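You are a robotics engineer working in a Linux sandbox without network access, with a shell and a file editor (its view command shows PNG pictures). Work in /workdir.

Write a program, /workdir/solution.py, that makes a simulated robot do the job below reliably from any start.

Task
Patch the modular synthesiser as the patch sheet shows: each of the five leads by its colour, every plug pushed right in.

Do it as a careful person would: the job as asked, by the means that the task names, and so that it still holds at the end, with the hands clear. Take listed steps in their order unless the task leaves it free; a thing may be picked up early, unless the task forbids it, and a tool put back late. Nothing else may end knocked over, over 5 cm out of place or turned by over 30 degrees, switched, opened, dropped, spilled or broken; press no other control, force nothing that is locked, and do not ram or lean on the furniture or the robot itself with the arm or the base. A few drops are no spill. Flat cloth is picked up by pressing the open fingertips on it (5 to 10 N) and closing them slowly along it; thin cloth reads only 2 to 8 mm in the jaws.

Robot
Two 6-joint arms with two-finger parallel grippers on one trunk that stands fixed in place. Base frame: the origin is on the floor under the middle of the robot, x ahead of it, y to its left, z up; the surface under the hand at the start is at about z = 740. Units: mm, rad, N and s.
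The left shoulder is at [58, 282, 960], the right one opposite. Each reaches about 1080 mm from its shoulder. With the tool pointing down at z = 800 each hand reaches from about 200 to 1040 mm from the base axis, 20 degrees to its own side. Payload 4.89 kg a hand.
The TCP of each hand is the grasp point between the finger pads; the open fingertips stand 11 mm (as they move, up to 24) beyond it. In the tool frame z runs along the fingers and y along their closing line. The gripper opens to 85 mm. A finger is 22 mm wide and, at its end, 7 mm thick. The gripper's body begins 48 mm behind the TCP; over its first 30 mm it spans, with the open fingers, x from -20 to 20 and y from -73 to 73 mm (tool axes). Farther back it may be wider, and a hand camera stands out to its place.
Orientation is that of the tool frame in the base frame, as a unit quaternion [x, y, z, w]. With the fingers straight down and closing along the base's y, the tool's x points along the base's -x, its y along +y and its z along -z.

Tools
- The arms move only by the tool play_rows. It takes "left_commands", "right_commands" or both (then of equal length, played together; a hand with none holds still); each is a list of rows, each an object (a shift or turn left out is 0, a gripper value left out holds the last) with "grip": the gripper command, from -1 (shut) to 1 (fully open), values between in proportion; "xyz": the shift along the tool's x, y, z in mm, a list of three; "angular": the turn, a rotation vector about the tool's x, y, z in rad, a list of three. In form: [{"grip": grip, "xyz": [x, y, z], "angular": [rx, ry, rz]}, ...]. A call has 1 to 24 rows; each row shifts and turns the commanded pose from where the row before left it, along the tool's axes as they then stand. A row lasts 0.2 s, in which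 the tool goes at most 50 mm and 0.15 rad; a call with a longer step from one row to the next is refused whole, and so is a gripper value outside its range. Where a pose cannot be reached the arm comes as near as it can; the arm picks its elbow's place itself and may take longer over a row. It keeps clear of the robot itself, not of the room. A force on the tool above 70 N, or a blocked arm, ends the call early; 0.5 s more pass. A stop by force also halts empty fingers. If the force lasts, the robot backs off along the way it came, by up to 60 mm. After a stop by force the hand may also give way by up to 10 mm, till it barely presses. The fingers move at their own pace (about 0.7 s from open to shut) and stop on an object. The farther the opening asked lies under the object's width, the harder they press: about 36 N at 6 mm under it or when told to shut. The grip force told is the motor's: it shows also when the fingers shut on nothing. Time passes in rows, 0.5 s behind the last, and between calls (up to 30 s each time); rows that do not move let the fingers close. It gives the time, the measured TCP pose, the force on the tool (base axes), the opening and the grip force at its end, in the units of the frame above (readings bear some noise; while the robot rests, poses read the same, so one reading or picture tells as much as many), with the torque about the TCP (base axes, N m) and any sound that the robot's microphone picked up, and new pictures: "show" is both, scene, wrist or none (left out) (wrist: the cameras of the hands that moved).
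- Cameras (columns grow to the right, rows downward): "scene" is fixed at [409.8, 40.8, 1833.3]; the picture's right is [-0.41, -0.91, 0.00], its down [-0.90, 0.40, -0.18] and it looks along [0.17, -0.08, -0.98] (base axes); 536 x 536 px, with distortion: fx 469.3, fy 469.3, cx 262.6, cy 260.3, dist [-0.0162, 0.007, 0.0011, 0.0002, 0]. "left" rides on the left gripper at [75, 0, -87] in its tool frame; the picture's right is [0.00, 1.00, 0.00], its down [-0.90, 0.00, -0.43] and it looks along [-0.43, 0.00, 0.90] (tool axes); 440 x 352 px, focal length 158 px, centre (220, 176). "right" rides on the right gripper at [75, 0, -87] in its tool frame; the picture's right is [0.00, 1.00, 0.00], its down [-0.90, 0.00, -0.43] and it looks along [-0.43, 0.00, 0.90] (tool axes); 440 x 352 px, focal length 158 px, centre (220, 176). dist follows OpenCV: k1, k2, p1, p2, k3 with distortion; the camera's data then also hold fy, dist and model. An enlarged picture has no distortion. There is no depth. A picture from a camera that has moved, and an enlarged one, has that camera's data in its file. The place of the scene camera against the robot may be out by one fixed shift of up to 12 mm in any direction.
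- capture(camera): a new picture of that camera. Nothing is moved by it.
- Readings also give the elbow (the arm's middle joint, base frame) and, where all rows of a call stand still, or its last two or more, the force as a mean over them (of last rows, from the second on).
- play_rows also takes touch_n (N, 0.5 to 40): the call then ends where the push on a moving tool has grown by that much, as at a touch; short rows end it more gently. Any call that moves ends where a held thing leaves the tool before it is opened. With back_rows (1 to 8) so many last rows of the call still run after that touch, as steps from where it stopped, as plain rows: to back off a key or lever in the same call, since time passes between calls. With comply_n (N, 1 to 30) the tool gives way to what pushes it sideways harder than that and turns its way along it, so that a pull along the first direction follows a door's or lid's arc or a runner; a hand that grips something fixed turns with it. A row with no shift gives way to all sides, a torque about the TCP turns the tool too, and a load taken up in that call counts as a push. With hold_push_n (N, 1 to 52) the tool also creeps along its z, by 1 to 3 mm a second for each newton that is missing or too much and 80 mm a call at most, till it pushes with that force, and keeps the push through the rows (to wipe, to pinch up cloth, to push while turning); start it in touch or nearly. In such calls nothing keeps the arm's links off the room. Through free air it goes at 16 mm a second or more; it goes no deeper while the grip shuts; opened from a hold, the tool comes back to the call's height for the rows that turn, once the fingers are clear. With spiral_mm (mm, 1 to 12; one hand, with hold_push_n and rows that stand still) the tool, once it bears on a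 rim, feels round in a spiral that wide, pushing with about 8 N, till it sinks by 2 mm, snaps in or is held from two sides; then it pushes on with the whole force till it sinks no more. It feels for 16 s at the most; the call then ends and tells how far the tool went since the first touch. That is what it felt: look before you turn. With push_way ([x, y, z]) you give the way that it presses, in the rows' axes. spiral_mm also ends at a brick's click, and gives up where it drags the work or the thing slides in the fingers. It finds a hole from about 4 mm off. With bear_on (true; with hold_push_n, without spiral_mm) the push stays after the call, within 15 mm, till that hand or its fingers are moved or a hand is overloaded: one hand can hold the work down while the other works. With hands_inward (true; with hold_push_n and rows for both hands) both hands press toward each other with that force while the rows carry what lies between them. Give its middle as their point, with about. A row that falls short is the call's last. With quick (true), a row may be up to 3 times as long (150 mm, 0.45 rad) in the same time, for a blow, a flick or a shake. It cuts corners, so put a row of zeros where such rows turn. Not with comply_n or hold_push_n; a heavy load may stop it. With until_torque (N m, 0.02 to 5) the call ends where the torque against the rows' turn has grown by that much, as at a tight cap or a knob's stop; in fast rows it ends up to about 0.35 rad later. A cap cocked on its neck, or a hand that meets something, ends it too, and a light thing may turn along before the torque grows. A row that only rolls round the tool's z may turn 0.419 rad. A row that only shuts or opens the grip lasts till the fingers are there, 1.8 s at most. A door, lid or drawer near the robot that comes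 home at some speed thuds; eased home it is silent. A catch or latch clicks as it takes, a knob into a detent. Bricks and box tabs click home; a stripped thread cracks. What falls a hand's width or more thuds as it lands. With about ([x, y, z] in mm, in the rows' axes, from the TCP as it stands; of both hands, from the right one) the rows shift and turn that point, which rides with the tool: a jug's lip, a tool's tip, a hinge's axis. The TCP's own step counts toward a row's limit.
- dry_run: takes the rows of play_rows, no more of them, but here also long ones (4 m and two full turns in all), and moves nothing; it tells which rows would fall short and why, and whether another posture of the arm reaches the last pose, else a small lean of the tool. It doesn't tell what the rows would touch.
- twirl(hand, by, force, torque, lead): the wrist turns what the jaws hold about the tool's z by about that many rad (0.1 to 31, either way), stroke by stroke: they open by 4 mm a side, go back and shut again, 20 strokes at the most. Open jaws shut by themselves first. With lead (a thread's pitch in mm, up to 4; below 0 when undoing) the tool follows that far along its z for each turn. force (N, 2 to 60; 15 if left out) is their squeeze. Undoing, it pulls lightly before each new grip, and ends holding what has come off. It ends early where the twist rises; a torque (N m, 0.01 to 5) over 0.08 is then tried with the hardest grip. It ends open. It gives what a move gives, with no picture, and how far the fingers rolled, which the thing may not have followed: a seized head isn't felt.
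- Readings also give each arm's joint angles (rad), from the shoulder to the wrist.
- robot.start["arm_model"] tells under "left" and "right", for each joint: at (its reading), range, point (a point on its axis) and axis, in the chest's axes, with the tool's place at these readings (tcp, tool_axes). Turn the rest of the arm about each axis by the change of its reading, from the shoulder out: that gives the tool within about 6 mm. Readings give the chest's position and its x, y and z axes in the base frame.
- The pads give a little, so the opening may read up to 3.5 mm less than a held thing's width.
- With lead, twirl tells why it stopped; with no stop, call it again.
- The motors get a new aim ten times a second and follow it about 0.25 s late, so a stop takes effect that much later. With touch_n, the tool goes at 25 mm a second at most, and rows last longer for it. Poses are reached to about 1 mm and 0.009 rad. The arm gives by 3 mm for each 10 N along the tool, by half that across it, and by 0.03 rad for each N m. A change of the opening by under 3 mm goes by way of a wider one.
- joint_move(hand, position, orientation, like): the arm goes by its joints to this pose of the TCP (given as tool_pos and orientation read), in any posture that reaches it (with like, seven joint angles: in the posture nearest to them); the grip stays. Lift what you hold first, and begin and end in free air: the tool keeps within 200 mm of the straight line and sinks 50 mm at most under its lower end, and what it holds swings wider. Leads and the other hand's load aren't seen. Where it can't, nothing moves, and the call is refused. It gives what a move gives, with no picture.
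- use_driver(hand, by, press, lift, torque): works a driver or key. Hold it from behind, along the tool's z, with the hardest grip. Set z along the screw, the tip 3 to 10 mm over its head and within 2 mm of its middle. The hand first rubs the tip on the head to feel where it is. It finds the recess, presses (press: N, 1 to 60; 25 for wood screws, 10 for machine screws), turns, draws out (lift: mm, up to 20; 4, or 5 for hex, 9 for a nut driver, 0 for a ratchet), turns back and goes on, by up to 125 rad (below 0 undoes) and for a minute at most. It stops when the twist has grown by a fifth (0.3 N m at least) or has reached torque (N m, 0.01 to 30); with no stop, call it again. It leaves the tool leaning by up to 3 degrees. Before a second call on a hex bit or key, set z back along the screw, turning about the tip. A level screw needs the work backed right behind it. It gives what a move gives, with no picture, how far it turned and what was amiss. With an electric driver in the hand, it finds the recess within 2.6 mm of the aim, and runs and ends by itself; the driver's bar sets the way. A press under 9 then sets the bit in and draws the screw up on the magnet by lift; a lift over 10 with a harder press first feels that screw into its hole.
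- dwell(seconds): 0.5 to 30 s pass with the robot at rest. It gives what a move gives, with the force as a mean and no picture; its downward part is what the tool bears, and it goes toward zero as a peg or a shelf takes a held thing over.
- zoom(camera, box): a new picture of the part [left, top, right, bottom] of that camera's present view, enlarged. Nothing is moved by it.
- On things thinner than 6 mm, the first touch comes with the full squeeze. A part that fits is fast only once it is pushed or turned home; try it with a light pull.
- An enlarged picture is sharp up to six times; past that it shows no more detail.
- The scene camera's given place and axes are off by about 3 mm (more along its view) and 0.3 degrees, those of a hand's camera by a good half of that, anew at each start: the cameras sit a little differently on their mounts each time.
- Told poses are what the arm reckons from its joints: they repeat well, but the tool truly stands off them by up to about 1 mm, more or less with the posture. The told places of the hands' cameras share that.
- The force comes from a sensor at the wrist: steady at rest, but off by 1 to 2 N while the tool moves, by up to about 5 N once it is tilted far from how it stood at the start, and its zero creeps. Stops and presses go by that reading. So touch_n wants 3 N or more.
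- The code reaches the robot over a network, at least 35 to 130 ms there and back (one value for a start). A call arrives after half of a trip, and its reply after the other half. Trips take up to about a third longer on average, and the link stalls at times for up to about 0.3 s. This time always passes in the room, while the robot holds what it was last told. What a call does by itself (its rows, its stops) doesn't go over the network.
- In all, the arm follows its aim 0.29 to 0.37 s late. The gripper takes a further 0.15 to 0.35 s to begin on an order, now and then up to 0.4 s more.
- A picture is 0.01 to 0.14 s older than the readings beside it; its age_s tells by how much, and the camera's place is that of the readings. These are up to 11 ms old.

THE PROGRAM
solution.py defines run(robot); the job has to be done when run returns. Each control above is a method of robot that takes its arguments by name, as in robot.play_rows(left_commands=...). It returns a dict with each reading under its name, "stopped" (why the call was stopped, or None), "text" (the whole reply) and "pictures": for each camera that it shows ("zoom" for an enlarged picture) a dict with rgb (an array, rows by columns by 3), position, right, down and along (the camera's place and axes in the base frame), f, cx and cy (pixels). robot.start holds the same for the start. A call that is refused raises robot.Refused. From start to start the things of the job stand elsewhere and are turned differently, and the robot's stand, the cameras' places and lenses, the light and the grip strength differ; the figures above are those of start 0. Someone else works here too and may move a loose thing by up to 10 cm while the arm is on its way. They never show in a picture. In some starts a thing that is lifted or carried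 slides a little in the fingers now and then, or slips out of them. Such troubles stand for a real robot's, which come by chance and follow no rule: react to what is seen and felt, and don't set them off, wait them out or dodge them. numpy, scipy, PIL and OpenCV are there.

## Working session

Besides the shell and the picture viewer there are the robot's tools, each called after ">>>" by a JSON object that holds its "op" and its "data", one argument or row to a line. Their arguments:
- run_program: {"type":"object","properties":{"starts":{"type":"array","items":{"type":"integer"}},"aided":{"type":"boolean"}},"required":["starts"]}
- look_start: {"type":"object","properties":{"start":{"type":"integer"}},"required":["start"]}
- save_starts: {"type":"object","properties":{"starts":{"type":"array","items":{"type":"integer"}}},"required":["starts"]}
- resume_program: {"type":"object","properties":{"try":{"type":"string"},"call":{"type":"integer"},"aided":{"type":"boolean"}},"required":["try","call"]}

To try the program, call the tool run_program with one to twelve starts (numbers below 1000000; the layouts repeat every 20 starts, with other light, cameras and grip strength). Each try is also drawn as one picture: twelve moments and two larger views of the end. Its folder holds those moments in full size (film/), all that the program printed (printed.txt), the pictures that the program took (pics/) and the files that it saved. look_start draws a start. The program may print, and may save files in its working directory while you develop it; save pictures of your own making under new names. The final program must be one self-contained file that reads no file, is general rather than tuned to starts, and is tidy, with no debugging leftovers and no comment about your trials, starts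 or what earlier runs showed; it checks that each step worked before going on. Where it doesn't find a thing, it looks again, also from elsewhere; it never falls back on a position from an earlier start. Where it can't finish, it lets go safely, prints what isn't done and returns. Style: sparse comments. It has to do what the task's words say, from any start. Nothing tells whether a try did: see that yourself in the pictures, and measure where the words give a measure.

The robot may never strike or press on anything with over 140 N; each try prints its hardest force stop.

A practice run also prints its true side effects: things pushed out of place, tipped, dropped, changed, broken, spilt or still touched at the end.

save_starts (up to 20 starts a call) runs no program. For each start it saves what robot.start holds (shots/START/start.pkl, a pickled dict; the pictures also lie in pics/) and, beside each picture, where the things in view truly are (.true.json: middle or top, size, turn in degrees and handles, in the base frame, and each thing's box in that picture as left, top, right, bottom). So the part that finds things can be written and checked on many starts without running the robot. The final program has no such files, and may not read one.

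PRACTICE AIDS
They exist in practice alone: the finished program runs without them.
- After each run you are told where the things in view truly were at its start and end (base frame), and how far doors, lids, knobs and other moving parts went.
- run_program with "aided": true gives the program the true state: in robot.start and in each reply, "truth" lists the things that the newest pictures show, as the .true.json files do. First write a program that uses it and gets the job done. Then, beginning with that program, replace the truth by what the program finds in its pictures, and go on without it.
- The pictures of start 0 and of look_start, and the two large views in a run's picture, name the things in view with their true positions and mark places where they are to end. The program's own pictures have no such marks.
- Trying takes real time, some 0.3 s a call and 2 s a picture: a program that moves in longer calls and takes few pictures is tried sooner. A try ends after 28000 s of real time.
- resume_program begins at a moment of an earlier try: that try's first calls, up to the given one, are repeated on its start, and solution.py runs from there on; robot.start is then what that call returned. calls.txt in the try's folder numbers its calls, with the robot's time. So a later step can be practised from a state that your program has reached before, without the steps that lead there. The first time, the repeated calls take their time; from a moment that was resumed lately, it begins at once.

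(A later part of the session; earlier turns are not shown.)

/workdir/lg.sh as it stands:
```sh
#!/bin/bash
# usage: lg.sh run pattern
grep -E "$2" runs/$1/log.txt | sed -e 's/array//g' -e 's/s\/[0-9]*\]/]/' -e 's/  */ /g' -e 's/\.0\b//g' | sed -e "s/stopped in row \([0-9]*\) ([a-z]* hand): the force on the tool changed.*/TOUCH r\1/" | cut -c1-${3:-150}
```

>>> {"op": "run_program", "data": {
  "starts": [3002,3105,3209,3311,3413,3500,3601,3703,3804,3906]
}}

```text
start 3002: the program ran to its end; ended at 565 s after 377 calls; force stops 0; side effects: none; picture: runs/036_start3002/film.png
truly, at the start (base frame, mm): yellow patch lead middle [509.0, -189.0, 742.0]; yellow patch plug middle [623.0, -198.0, 745.0], turned 76.0 degrees; yellow patch plug middle [613.0, -235.0, 745.0], turned 76.0 degrees; green patch lead middle [720.0, 318.0, 742.0]; green patch plug middle [821.0, 347.0, 745.0], turned 113.0 degrees; green patch plug middle [836.0, 312.0, 745.0], turned 113.0 degrees; blue patch lead middle [733.0, -371.0, 742.0]; red patch lead middle [606.0, 237.0, 742.0]; red patch plug middle [703.0, 297.0, 745.0], turned 111.0 degrees; red patch plug middle [717.0, 262.0, 745.0], turned 112.0 degrees; white patch lead middle [725.0, -292.0, 742.0]; white fader cap middle [650.0, 512.0, 747.0], turned -86.0 degrees; modular synthesiser middle [732.0, 30.0, 812.0], turned -88.0 degrees; red mixer knob middle [595.0, 512.0, 749.0], turned -112.0 degrees; blue mixer knob middle [540.0, 512.0, 749.0], turned -147.0 degrees; blue mixer knob middle [650.0, 565.0, 749.0], turned -50.0 degrees
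truly, at the end (base frame, mm): yellow patch lead middle [562.0, 161.0, 769.0]; yellow patch plug middle [670.0, 135.0, 782.0], turned 92.0 degrees; yellow patch plug middle [668.0, 196.0, 782.0], turned -89.0 degrees; green patch lead middle [566.0, 112.0, 767.0]; green patch plug middle [672.0, 74.0, 782.0], turned 92.0 degrees; green patch plug middle [669.0, 166.0, 782.0], turned -89.0 degrees; blue patch lead middle [568.0, 27.0, 765.0]; blue patch plug middle [671.0, 105.0, 782.0], turned 92.0 degrees; blue patch plug middle [675.0, -47.0, 782.0], turned 91.0 degrees; red patch lead middle [565.0, 17.0, 761.0]; red patch plug middle [672.0, 44.0, 782.0], turned 92.0 degrees; red patch plug middle [673.0, 13.0, 782.0], turned 92.0 degrees; white patch lead middle [568.0, -50.0, 769.0]; white patch plug middle [676.0, -78.0, 782.0], turned -89.0 degrees; white patch plug middle [674.0, -17.0, 782.0], turned 92.0 degrees; red mixer knob middle [540.0, 565.0, 749.0], turned -156.0 degrees
All five leads are patched.

start 3105: the program ran to its end; ended at 680 s after 431 calls; force stops 0; side effects: none; picture: runs/036_start3105/film.png
truly, at the start (base frame, mm): yellow patch lead middle [643.0, -167.0, 744.0]; yellow patch plug middle [755.0, -147.0, 745.0], turned 90.0 degrees; yellow patch plug middle [755.0, -185.0, 745.0], turned 90.0 degrees; green patch lead middle [763.0, 480.0, 742.0]; blue patch lead middle [746.0, -270.0, 742.0]; blue patch plug middle [845.0, -212.0, 745.0], turned 107.0 degrees; blue patch plug middle [856.0, -248.0, 745.0], turned 107.0 degrees; red patch lead middle [745.0, 279.0, 742.0]; white patch lead middle [589.0, -179.0, 743.0]; white patch plug middle [692.0, -229.0, 745.0], turned 57.0 degrees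; white patch plug middle [670.0, -257.0, 745.0], turned 58.0 degrees; modular synthesiser middle [745.0, 71.0, 812.0], turned -91.0 degrees
truly, at the end (base frame, mm): yellow patch lead middle [586.0, 211.0, 773.0]; yellow patch plug middle [693.0, 241.0, 782.0], turned 88.0 degrees; yellow patch plug middle [691.0, 180.0, 782.0], turned -92.0 degrees; green patch lead middle [582.0, 168.0, 761.0]; green patch plug middle [692.0, 211.0, 782.0], turned 88.0 degrees; green patch plug middle [689.0, 119.0, 782.0], turned 88.0 degrees; blue patch lead middle [585.0, 72.0, 770.0]; blue patch plug middle [685.0, -2.0, 782.0], turned -92.0 degrees; blue patch plug middle [690.0, 150.0, 782.0], turned 88.0 degrees; red patch lead middle [579.0, 80.0, 761.0]; red patch plug middle [688.0, 89.0, 782.0], turned 88.0 degrees; red patch plug middle [687.0, 58.0, 782.0], turned 88.0 degrees; white patch lead middle [578.0, 4.0, 767.0]; white patch plug middle [684.0, -33.0, 782.0], turned -91.0 degrees; white patch plug middle [686.0, 28.0, 782.0], turned 88.0 degrees
All five leads are patched.

start 3209: the program ran to its end; ended at 585 s after 368 calls; force stops 0; side effects: none; picture: runs/036_start3209/film.png
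truly, at the start (base frame, mm): yellow patch lead middle [570.0, -214.0, 742.0]; yellow patch plug middle [657.0, -140.0, 745.0], turned 121.0 degrees; yellow patch plug middle [676.0, -173.0, 745.0], turned 121.0 degrees; green patch lead middle [726.0, 420.0, 742.0]; green patch plug middle [839.0, 429.0, 745.0], turned 85.0 degrees; green patch plug middle [836.0, 392.0, 745.0], turned 85.0 degrees; blue patch lead middle [647.0, -358.0, 742.0]; blue patch plug middle [756.0, -325.0, 745.0], turned 97.0 degrees; blue patch plug middle [760.0, -363.0, 745.0], turned 97.0 degrees; red patch lead middle [772.0, 273.0, 742.0]; red patch plug middle [857.0, 348.0, 745.0], turned 122.0 degrees; red patch plug middle [877.0, 316.0, 745.0], turned 122.0 degrees; white patch lead middle [698.0, -287.0, 742.0]; white patch plug middle [792.0, -222.0, 745.0], turned 115.0 degrees; white patch plug middle [808.0, -256.0, 745.0], turned 115.0 degrees; modular synthesiser middle [778.0, 79.0, 812.0], turned -91.0 degrees
truly, at the end (base frame, mm): yellow patch lead middle [622.0, 221.0, 762.0]; yellow patch plug middle [726.0, 189.0, 782.0], turned 88.0 degrees; yellow patch plug middle [728.0, 250.0, 782.0], turned 88.0 degrees; green patch lead middle [618.0, 174.0, 759.0]; green patch plug middle [727.0, 220.0, 782.0], turned 88.0 degrees; green patch plug middle [724.0, 128.0, 782.0], turned 88.0 degrees; blue patch lead middle [618.0, 88.0, 762.0]; blue patch plug middle [725.0, 159.0, 782.0], turned 88.0 degrees; blue patch plug middle [720.0, 6.0, 782.0], turned 88.0 degrees; red patch lead middle [616.0, 69.0, 760.0]; red patch plug middle [723.0, 98.0, 782.0], turned 88.0 degrees; red patch plug middle [722.0, 67.0, 782.0], turned 88.0 degrees; white patch lead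 middle [611.0, 13.0, 762.0]; white patch plug middle [721.0, 37.0, 782.0], turned 88.0 degrees; white patch plug middle [719.0, -24.0, 782.0], turned 88.0 degrees
All five leads are patched.

start 3311: the program ran to its end; ended at 616 s after 371 calls; force stops 0; side effects: none; picture: runs/036_start3311/film.png
truly, at the start (base frame, mm): yellow patch lead middle [513.0, -95.0, 742.0]; yellow patch plug middle [625.0, -77.0, 745.0], turned 89.0 degrees; yellow patch plug middle [625.0, -115.0, 745.0], turned 89.0 degrees; green patch lead middle [471.0, 394.0, 742.0]; green patch plug middle [581.0, 369.0, 745.0], turned 67.0 degrees; green patch plug middle [567.0, 333.0, 745.0], turned 67.0 degrees; blue patch lead middle [709.0, -301.0, 742.0]; red patch lead middle [666.0, 230.0, 743.0]; white patch lead middle [723.0, -220.0, 742.0]; modular synthesiser middle [725.0, 19.0, 812.0], turned -90.0 degrees
truly, at the end (base frame, mm): yellow patch lead middle [560.0, 159.0, 767.0]; yellow patch plug middle [667.0, 126.0, 782.0], turned 90.0 degrees; yellow patch plug middle [667.0, 187.0, 782.0], turned -91.0 degrees; green patch lead middle [558.0, 110.0, 761.0]; green patch plug middle [667.0, 157.0, 782.0], turned 90.0 degrees; green patch plug middle [667.0, 65.0, 782.0], turned 90.0 degrees; blue patch lead middle [565.0, 15.0, 771.0]; blue patch plug middle [667.0, -57.0, 782.0], turned -90.0 degrees; red patch lead middle [558.0, 17.0, 762.0]; red patch plug middle [667.0, 4.0, 782.0], turned -90.0 degrees; red patch plug middle [667.0, 35.0, 782.0], turned -90.0 degrees; white patch lead middle [560.0, -55.0, 768.0]; white patch plug middle [667.0, -87.0, 782.0], turned -90.0 degrees; white patch plug middle [667.0, -26.0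, 782.0], turned 90.0 degrees; red mixer knob middle [540.0, 565.0, 749.0], turned -156.0 degrees; blue mixer knob middle [540.0, 512.0, 749.0], turned -147.0 degrees
All five leads are patched.

start 3413: the program ran to its end; ended at 522 s after 354 calls; force stops 0; side effects: none; picture: runs/036_start3413/film.png
truly, at the start (base frame, mm): yellow patch lead middle [507.0, -144.0, 742.0]; yellow patch plug middle [621.0, -137.0, 745.0], turned 84.0 degrees; yellow patch plug middle [616.0, -175.0, 745.0], turned 84.0 degrees; green patch lead middle [501.0, 366.0, 742.0]; green patch plug middle [579.0, 449.0, 745.0], turned 127.0 degrees; green patch plug middle [602.0, 418.0, 745.0], turned 127.0 degrees; blue patch lead middle [453.0, -359.0, 742.0]; blue patch plug middle [553.0, -305.0, 745.0], turned 109.0 degrees; blue patch plug middle [566.0, -341.0, 745.0], turned 109.0 degrees; red patch lead middle [655.0, 368.0, 742.0]; red patch plug middle [761.0, 336.0, 745.0], turned 64.0 degrees; red patch plug middle [744.0, 302.0, 745.0], turned 64.0 degrees; white patch lead middle [550.0, -261.0, 742.0]; white patch plug middle [654.0, -215.0, 745.0], turned 105.0 degrees; white patch plug middle [663.0, -251.0, 745.0], turned 105.0 degrees; modular synthesiser middle [640.0, 82.0, 812.0], turned -91.0 degrees
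truly, at the end (base frame, mm): yellow patch lead middle [474.0, 218.0, 767.0]; yellow patch plug middle [582.0, 250.0, 782.0], turned 89.0 degrees; yellow patch plug middle [582.0, 189.0, 782.0], turned -91.0 degrees; green patch lead middle [481.0, 172.0, 760.0]; green patch plug middle [581.0, 128.0, 782.0], turned 89.0 degrees; green patch plug middle [582.0, 220.0, 782.0], turned 90.0 degrees; blue patch lead middle [476.0, 84.0, 762.0]; blue patch plug middle [581.0, 159.0, 782.0], turned 89.0 degrees; blue patch plug middle [580.0, 6.0, 782.0], turned 89.0 degrees; red patch lead middle [476.0, 86.0, 770.0]; red patch plug middle [580.0, 67.0, 782.0], turned 89.0 degrees; red patch plug middle [581.0, 98.0, 782.0], turned -91.0 degrees; white patch lead middle [471.0, 11.0, 761.0]; white patch plug middle [580.0, 37.0, 782.0], turned 89.0 degrees; white patch plug middle [579.0, -24.0, 782.0], turned 89.0 degrees; red mixer knob middle [490.0, 615.0, 749.0], turned -156.0 degrees
All five leads are patched.

start 3500: the program ran to its end; ended at 561 s after 351 calls; force stops 0; side effects: none; picture: runs/036_start3500/film.png
truly, at the start (base frame, mm): yellow patch lead middle [543.0, -167.0, 742.0]; yellow patch plug middle [647.0, -121.0, 745.0], turned 104.0 degrees; yellow patch plug middle [657.0, -157.0, 745.0], turned 104.0 degrees; green patch lead middle [644.0, 392.0, 742.0]; green patch plug middle [754.0, 366.0, 745.0], turned 68.0 degrees; green patch plug middle [740.0, 331.0, 745.0], turned 68.0 degrees; blue patch lead middle [594.0, -343.0, 742.0]; blue patch plug middle [704.0, -374.0, 745.0], turned 65.0 degrees; blue patch plug middle [688.0, -408.0, 745.0], turned 65.0 degrees; red patch lead middle [538.0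, 253.0, 742.0]; red patch plug middle [641.0, 302.0, 745.0], turned 106.0 degrees; red patch plug middle [651.0, 265.0, 745.0], turned 106.0 degrees; white patch lead middle [740.0, -215.0, 742.0]; white patch plug middle [843.0, -265.0, 745.0], turned 54.0 degrees; white patch plug middle [821.0, -296.0, 745.0], turned 54.0 degrees; modular synthesiser middle [784.0, 34.0, 812.0], turned -84.0 degrees
truly, at the end (base frame, mm): yellow patch lead middle [608.0, 157.0, 766.0]; yellow patch plug middle [717.0, 135.0, 782.0], turned 95.0 degrees; yellow patch plug middle [711.0, 196.0, 782.0], turned -86.0 degrees; green patch lead middle [611.0, 110.0, 761.0]; green patch plug middle [714.0, 165.0, 782.0], turned 95.0 degrees; green patch plug middle [723.0, 74.0, 782.0], turned 95.0 degrees; blue patch lead middle [626.0, 14.0, 770.0]; blue patch plug middle [734.0, -47.0, 782.0], turned -85.0 degrees; blue patch plug middle [720.0, 104.0, 782.0], turned 96.0 degrees; red patch lead middle [620.0, 13.0, 765.0]; red patch plug middle [728.0, 13.0, 782.0], turned 95.0 degrees; red patch plug middle [725.0, 44.0, 782.0], turned -85.0 degrees; white patch lead middle [628.0, -56.0, 767.0]; white patch plug middle [736.0, -78.0, 782.0], turned -81.0 degrees; white patch plug middle [731.0, -17.0, 782.0], turned 95.0 degrees
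All five leads are patched.

start 3601: the program ran to its end; ended at 619 s after 421 calls; force stops 0; side effects: none; picture: runs/036_start3601/film.png
truly, at the start (base frame, mm): yellow patch lead middle [639.0, -124.0, 742.0]; yellow patch plug middle [750.0, -99.0, 745.0], turned 93.0 degrees; yellow patch plug middle [752.0, -137.0, 745.0], turned 93.0 degrees; green patch lead middle [624.0, 490.0, 742.0]; green patch plug middle [734.0, 516.0, 745.0], turned 94.0 degrees; green patch plug middle [737.0, 478.0, 745.0], turned 94.0 degrees; blue patch lead middle [725.0, -237.0, 746.0]; blue patch plug middle [840.0, -262.0, 745.0], turned 67.0 degrees; blue patch plug middle [816.0, -304.0, 745.0], turned 68.0 degrees; red patch lead middle [580.0, 430.0, 742.0]; red patch plug middle [690.0, 401.0, 745.0], turned 65.0 degrees; red patch plug middle [674.0, 366.0, 745.0], turned 65.0 degrees; white patch lead middle [751.0, -208.0, 744.0]; white patch plug middle [842.0, -139.0, 745.0], turned 119.0 degrees; white patch plug middle [857.0, -173.0, 745.0], turned 118.0 degrees; modular synthesiser middle [774.0, 133.0, 812.0], turned -83.0 degrees
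truly, at the end (base frame, mm): yellow patch lead middle [593.0, 248.0, 766.0]; yellow patch plug middle [695.0, 292.0, 782.0], turned 96.0 degrees; yellow patch plug middle [702.0, 232.0, 782.0], turned -83.0 degrees; green patch lead middle [597.0, 201.0, 761.0]; green patch plug middle [699.0, 262.0, 782.0], turned 97.0 degrees; green patch plug middle [710.0, 171.0, 782.0], turned 97.0 degrees; blue patch lead middle [615.0, 109.0, 766.0]; blue patch plug middle [724.0, 50.0, 782.0], turned -83.0 degrees; blue patch plug middle [706.0, 201.0, 782.0], turned 97.0 degrees; red patch lead middle [607.0, 118.0, 767.0]; red patch plug middle [717.0, 111.0, 782.0], turned 97.0 degrees; red patch plug middle [713.0, 141.0, 782.0], turned -84.0 degrees; white patch lead middle [618.0, 38.0, 768.0]; white patch plug middle [728.0, 20.0, 782.0], turned -80.0 degrees; white patch plug middle [721.0, 80.0, 782.0], turned 97.0 degrees; red mixer knob middle [590.0, 665.0, 749.0], turned -156.0 degrees
All five leads are patched.

start 3703: the program ran to its end; ended at 607 s after 400 calls; force stops 0; side effects: none; picture: runs/036_start3703/film.png
truly, at the start (base frame, mm): yellow patch lead middle [615.0, -141.0, 742.0]; yellow patch plug middle [714.0, -133.0, 745.0], turned 109.0 degrees; yellow patch plug middle [727.0, -169.0, 745.0], turned 109.0 degrees; green patch lead middle [520.0, 536.0, 742.0]; green patch plug middle [627.0, 496.0, 745.0], turned 60.0 degrees; green patch plug middle [608.0, 463.0, 745.0], turned 60.0 degrees; blue patch lead middle [539.0, -216.0, 745.0]; blue patch plug middle [645.0, -261.0, 745.0], turned 58.0 degrees; blue patch plug middle [621.0, -292.0, 745.0], turned 56.0 degrees; red patch lead middle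 [507.0, 407.0, 742.0]; red patch plug middle [620.0, 399.0, 745.0], turned 76.0 degrees; red patch plug middle [611.0, 362.0, 745.0], turned 76.0 degrees; white patch lead middle [554.0, -241.0, 743.0]; white patch plug middle [637.0, -162.0, 746.0], turned 122.0 degrees; white patch plug middle [659.0, -196.0, 745.0], turned 124.0 degrees; modular synthesiser middle [632.0, 129.0, 812.0], turned -80.0 degrees
truly, at the end (base frame, mm): yellow patch lead middle [452.0, 217.0, 773.0]; yellow patch plug middle [555.0, 224.0, 782.0], turned 100.0 degrees; yellow patch plug middle [544.0, 284.0, 782.0], turned -80.0 degrees; green patch lead middle [452.0, 187.0, 760.0]; green patch plug middle [550.0, 254.0, 782.0], turned 100.0 degrees; green patch plug middle [566.0, 164.0, 782.0], turned 100.0 degrees; blue patch lead middle [474.0, 91.0, 765.0]; blue patch plug middle [587.0, 43.0, 782.0], turned -80.0 degrees; blue patch plug middle [561.0, 194.0, 782.0], turned 100.0 degrees; red patch lead middle [469.0, 94.0, 764.0]; red patch plug middle [577.0, 104.0, 782.0], turned 100.0 degrees; red patch plug middle [571.0, 134.0, 782.0], turned -80.0 degrees; white patch lead middle [479.0, 27.0, 764.0]; white patch plug middle [593.0, 14.0, 782.0], turned -80.0 degrees; white patch plug middle [582.0, 73.0, 782.0], turned -80.0 degrees; red mixer knob middle [490.0, 665.0, 749.0], turned -156.0 degrees
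All five leads are patched.

start 3804: the program ran to its end; ended at 503 s after 341 calls; force stops 0; side effects: none; picture: runs/036_start3804/film.png
truly, at the start (base frame, mm): yellow patch lead middle [610.0, -187.0, 743.0]; yellow patch plug middle [716.0, -151.0, 745.0], turned 100.0 degrees; yellow patch plug middle [723.0, -176.0, 745.0], turned 101.0 degrees; green patch lead middle [668.0, 463.0, 742.0]; green patch plug middle [772.0, 418.0, 745.0], turned 57.0 degrees; green patch plug middle [751.0, 386.0, 745.0], turned 57.0 degrees; blue patch lead middle [571.0, -339.0, 742.0]; blue patch plug middle [683.0, -318.0, 745.0], turned 91.0 degrees; blue patch plug middle [684.0, -356.0, 745.0], turned 91.0 degrees; red patch lead middle [482.0, 348.0, 742.0]; red patch plug middle [595.0, 357.0, 745.0], turned 85.0 degrees; red patch plug middle [592.0, 320.0, 745.0], turned 85.0 degrees; white patch lead middle [640.0, -223.0, 744.0]; white patch plug middle [757.0, -246.0, 745.0], turned 72.0 degrees; white patch plug middle [727.0, -294.0, 745.0], turned 63.0 degrees; modular synthesiser middle [717.0, 83.0, 812.0], turned -79.0 degrees
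truly, at the end (base frame, mm): yellow patch lead middle [536.0, 174.0, 766.0]; yellow patch plug middle [627.0, 237.0, 782.0], turned -80.0 degrees; yellow patch plug middle [639.0, 177.0, 782.0], turned -79.0 degrees; green patch lead middle [536.0, 139.0, 759.0]; green patch plug middle [650.0, 117.0, 782.0], turned 101.0 degrees; blue patch lead middle [555.0, 53.0, 762.0]; blue patch plug middle [644.0, 147.0, 782.0], turned 101.0 degrees; blue patch plug middle [672.0, -3.0, 782.0], turned 100.0 degrees; red patch lead middle [554.0, 44.0, 760.0]; red patch plug middle [655.0, 87.0, 782.0], turned 101.0 degrees; red patch plug middle [661.0, 57.0, 782.0], turned 101.0 degrees; white patch lead middle [564.0, -20.0, 763.0]; white patch plug middle [667.0, 27.0, 782.0], turned 101.0 degrees; white patch plug middle [678.0, -33.0, 782.0], turned 100.0 degrees; red mixer knob middle [540.0, 615.0, 749.0], turned -156.0 degrees; blue mixer knob middle [540.0, 562.0, 749.0], turned -147.0 degrees
All five leads are patched.

start 3906: the program ran to its end; ended at 545 s after 354 calls; force stops 0; side effects: none; picture: runs/036_start3906/film.png
truly, at the start (base frame, mm): yellow patch lead middle [609.0, -226.0, 742.0]; green patch lead middle [443.0, 398.0, 742.0]; green patch plug middle [554.0, 373.0, 745.0], turned 67.0 degrees; green patch plug middle [539.0, 337.0, 745.0], turned 67.0 degrees; blue patch lead middle [573.0, -442.0, 742.0]; blue patch plug middle [672.0, -386.0, 745.0], turned 110.0 degrees; blue patch plug middle [685.0, -422.0, 745.0], turned 110.0 degrees; red patch lead middle [583.0, 297.0, 742.0]; red patch plug middle [698.0, 297.0, 745.0], turned 78.0 degrees; red patch plug middle [690.0, 260.0, 745.0], turned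 78.0 degrees; white patch lead middle [432.0, -293.0, 742.0]; white patch plug middle [539.0, -255.0, 745.0], turned 100.0 degrees; white patch plug middle [546.0, -292.0, 745.0], turned 100.0 degrees; modular synthesiser middle [646.0, 24.0, 812.0], turned -87.0 degrees; patch sheet middle [849.0, 64.0, 873.0], turned -89.0 degrees
truly, at the end (base frame, mm): yellow patch lead middle [471.0, 150.0, 768.0]; yellow patch plug middle [581.0, 128.0, 782.0], turned -86.0 degrees; yellow patch plug middle [578.0, 189.0, 782.0], turned 93.0 degrees; green patch lead middle [477.0, 113.0, 767.0]; green patch plug middle [584.0, 67.0, 782.0], turned 93.0 degrees; green patch plug middle [579.0, 158.0, 782.0], turned -87.0 degrees; blue patch lead middle [480.0, 17.0, 772.0]; blue patch plug middle [582.0, 97.0, 782.0], turned 93.0 degrees; blue patch plug middle [590.0, -55.0, 782.0], turned 92.0 degrees; red patch lead middle [479.0, 11.0, 764.0]; red patch plug middle [587.0, 6.0, 782.0], turned 93.0 degrees; red patch plug middle [586.0, 36.0, 782.0], turned -89.0 degrees; white patch lead middle [483.0, -65.0, 769.0]; white patch plug middle [592.0, -85.0, 782.0], turned -87.0 degrees; white patch plug middle [588.0, -25.0, 782.0], turned 93.0 degrees; red mixer knob middle [490.0, 565.0, 749.0], turned -156.0 degrees
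All five leads are patched.
```

```bash
cd /workdir && ls runs/036_start3311 runs/036_start3311/film && ls runs/036_start3311/pics | tail -8 && for d in runs/036_*; do echo $d; cat $d/printed.txt; done; cat sq.sh; ls; ls tmp | head -80
```

```text
runs/036_start3311:
calls.txt
film
film.png
pics
printed.txt
solution.py

runs/036_start3311/film:
00_0s.png
01_26s.png
02_64s.png
03_81s.png
04_107s.png
05_152s.png
06_188s.png
07_240s.png
08_332s.png
09_391s.png
10_501s.png
11_616s.png
397_zoom.json
397_zoom.png
399_zoom.json
399_zoom.png
408_zoom.json
408_zoom.png
410_zoom.json
410_zoom.png
runs/036_start3002
All five leads are patched.
runs/036_start3105
All five leads are patched.
runs/036_start3209
All five leads are patched.
runs/036_start3311
All five leads are patched.
runs/036_start3413
All five leads are patched.
runs/036_start3500
All five leads are patched.
runs/036_start3601
All five leads are patched.
runs/036_start3703
All five leads are patched.
runs/036_start3804
All five leads are patched.
runs/036_start3906
All five leads are patched.
#!/bin/bash
for r in "$@"; do echo -n "$r: "; ./lg.sh $r "== |TROUBLE|STOP|spiral \[|out of reach," 110 | sed 's/^\[[0-9 ]*\] //; s/\[.*//; s/== //; s/begin //; s/ left/ L/; s/ right/ R/; s/ True//; s/ False/ cable/; s/finish [a-z]* /f/' | tr '\n' '|'; echo; done
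base.py
build.sh
dev.py
lg.sh
mont.py
old
pics
runs
shots
sm.sh
solution.py
sq.sh
src
start0
tmp
e1.py
e2.py
e3.py
e4.py
e5.py
e6.py
e7.py
e8.py
ed.py
exp_tail.py
f1.py
f2.py
fault_tail.py
fz.sh
hold_tail.py
i1.py
k2.py
k3.py
kin.py
l1.py
l2.py
m.png
m0.png
m1.png
m2.png
m3.png
move_tail.py
p1.py
p2.py
p3.py
panel.png
panels.pkl
pitch_tail.py
probe_tail.py
proud_tail.py
rect.py
room.py
s1.py
t1.py
t2.py
t3.py
t4.py
tr.py
v1.py
v2.py
v3.py
v4.py
v5.py
v6.py
v7.py
```

View /workdir/runs/036_start3311/film.png

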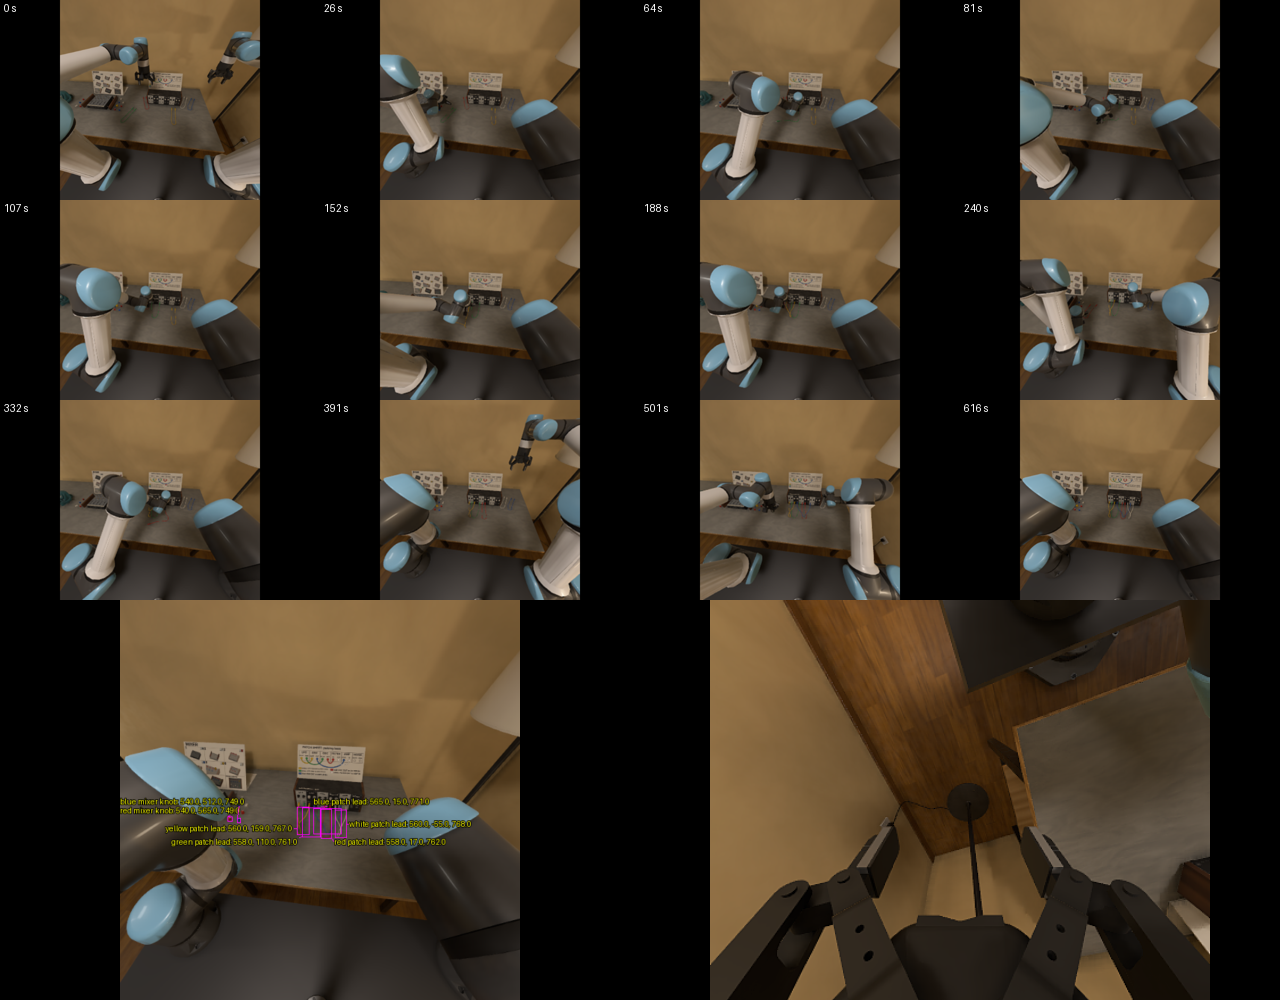

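```bash
cd /workdir && cat > tmp/lastpics.py <<'E'
import sys,glob
from PIL import Image
rows=[]
for r in sys.argv[2:]:
    fs=sorted(glob.glob(f'runs/{r}/pics/*_zoom.png'),key=lambda f:int(f.split('/')[-1].split('_')[0]))[-2:]
    print(r,fs)
    rows.append([Image.open(f).convert('RGB') for f in fs])
w,h=rows[0][0].size
print(w,h)
s=640/w
W,H=640,int(h*s)
m=Image.new('RGB',(2*W,H*len(rows)))
for i,row in enumerate(rows):
    for j,im in enumerate(row): m.paste(im.resize((W,H),Image.LANCZOS),(j*W,i*H))
m.save(sys.argv[1])
E
python3 tmp/lastpics.py tmp/end_a.png 036_start3311 036_start3804
```

```text
036_start3311 ['runs/036_start3311/pics/408_zoom.png', 'runs/036_start3311/pics/410_zoom.png']
036_start3804 ['runs/036_start3804/pics/375_zoom.png', 'runs/036_start3804/pics/377_zoom.png']
440 352
```

View /workdir/tmp/end_a.png

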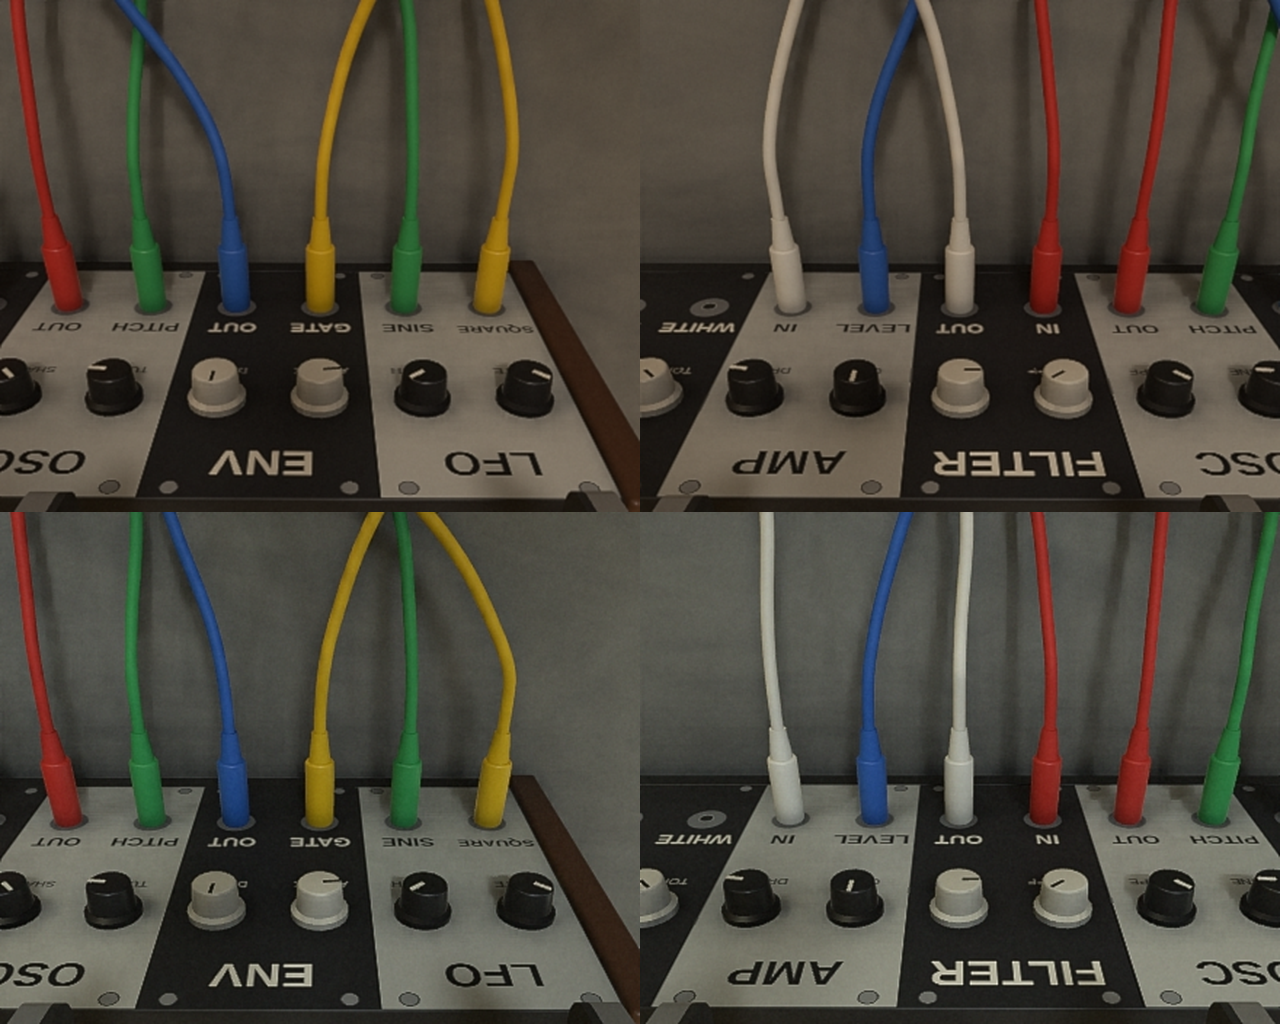

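```bash
cd /workdir && cp solution.py old/solution_036.py && cat > tmp/chk.py <<'E'
import numpy as np
P=dict(y=(0,2),g=(1,4),b=(3,8),r=(5,6),w=(7,9))
def check(name,txt):
    items=[(t[0],*map(float,t[1:].split(','))) for t in txt.split()]
    p=np.array([i[1:] for i in items]); c=p.mean(0)
    d=np.linalg.svd(p-c)[2][0]; d*=-np.sign(d[1]); n=np.array([-d[1],d[0]])
    s=(p-c)@d; k=np.rint((s-s.min())/30.5).astype(int)
    ok=all(kk in P[i[0]] for kk,i in zip(k,items)) and len(set(k))==len(k)
    print(name,len(items),'plugs, right jacks' if ok else 'WRONG','max off line %.2f'%np.abs((p-c)@n).max())
if __name__=='__main__':
  for n,t in {
3002:"y670,135 y668,196 g672,74 g669,166 b671,105 b675,-47 r672,44 r673,13 w676,-78 w674,-17",
3105:"y693,241 y691,180 g692,211 g689,119 b685,-2 b690,150 r688,89 r687,58 w684,-33 w686,28",
3209:"y726,189 y728,250 g727,220 g724,128 b725,159 b720,6 r723,98 r722,67 w721,37 w719,-24",
3311:"y667,126 y667,187 g667,157 g667,65 b667,-57 r667,4 r667,35 w667,-87 w667,-26",
3413:"y582,250 y582,189 g581,128 g582,220 b581,159 b580,6 r580,67 r581,98 w580,37 w579,-24",
3500:"y717,135 y711,196 g714,165 g723,74 b734,-47 b720,104 r728,13 r725,44 w736,-78 w731,-17",
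3601:"y695,292 y702,232 g699,262 g710,171 b724,50 b706,201 r717,111 r713,141 w728,20 w721,80",
3703:"y555,224 y544,284 g550,254 g566,164 b587,43 b561,194 r577,104 r571,134 w593,14 w582,73",
3804:"y627,237 y639,177 g650,117 b644,147 b672,-3 r655,87 r661,57 w667,27 w678,-33",
3906:"y581,128 y578,189 g584,67 g579,158 b582,97 b590,-55 r587,6 r586,36 w592,-85 w588,-25"}.items(): check(n,t)
E
python3 tmp/chk.py
```

```text
3002 10 plugs, right jacks max off line 0.42
3105 10 plugs, right jacks max off line 0.01
3209 10 plugs, right jacks max off line 0.01
3311 9 plugs, right jacks max off line 0.00
3413 10 plugs, right jacks max off line 0.38
3500 10 plugs, right jacks max off line 0.49
3601 10 plugs, right jacks max off line 0.32
3703 10 plugs, right jacks max off line 0.52
3804 9 plugs, right jacks max off line 0.48
3906 10 plugs, right jacks max off line 0.59
```

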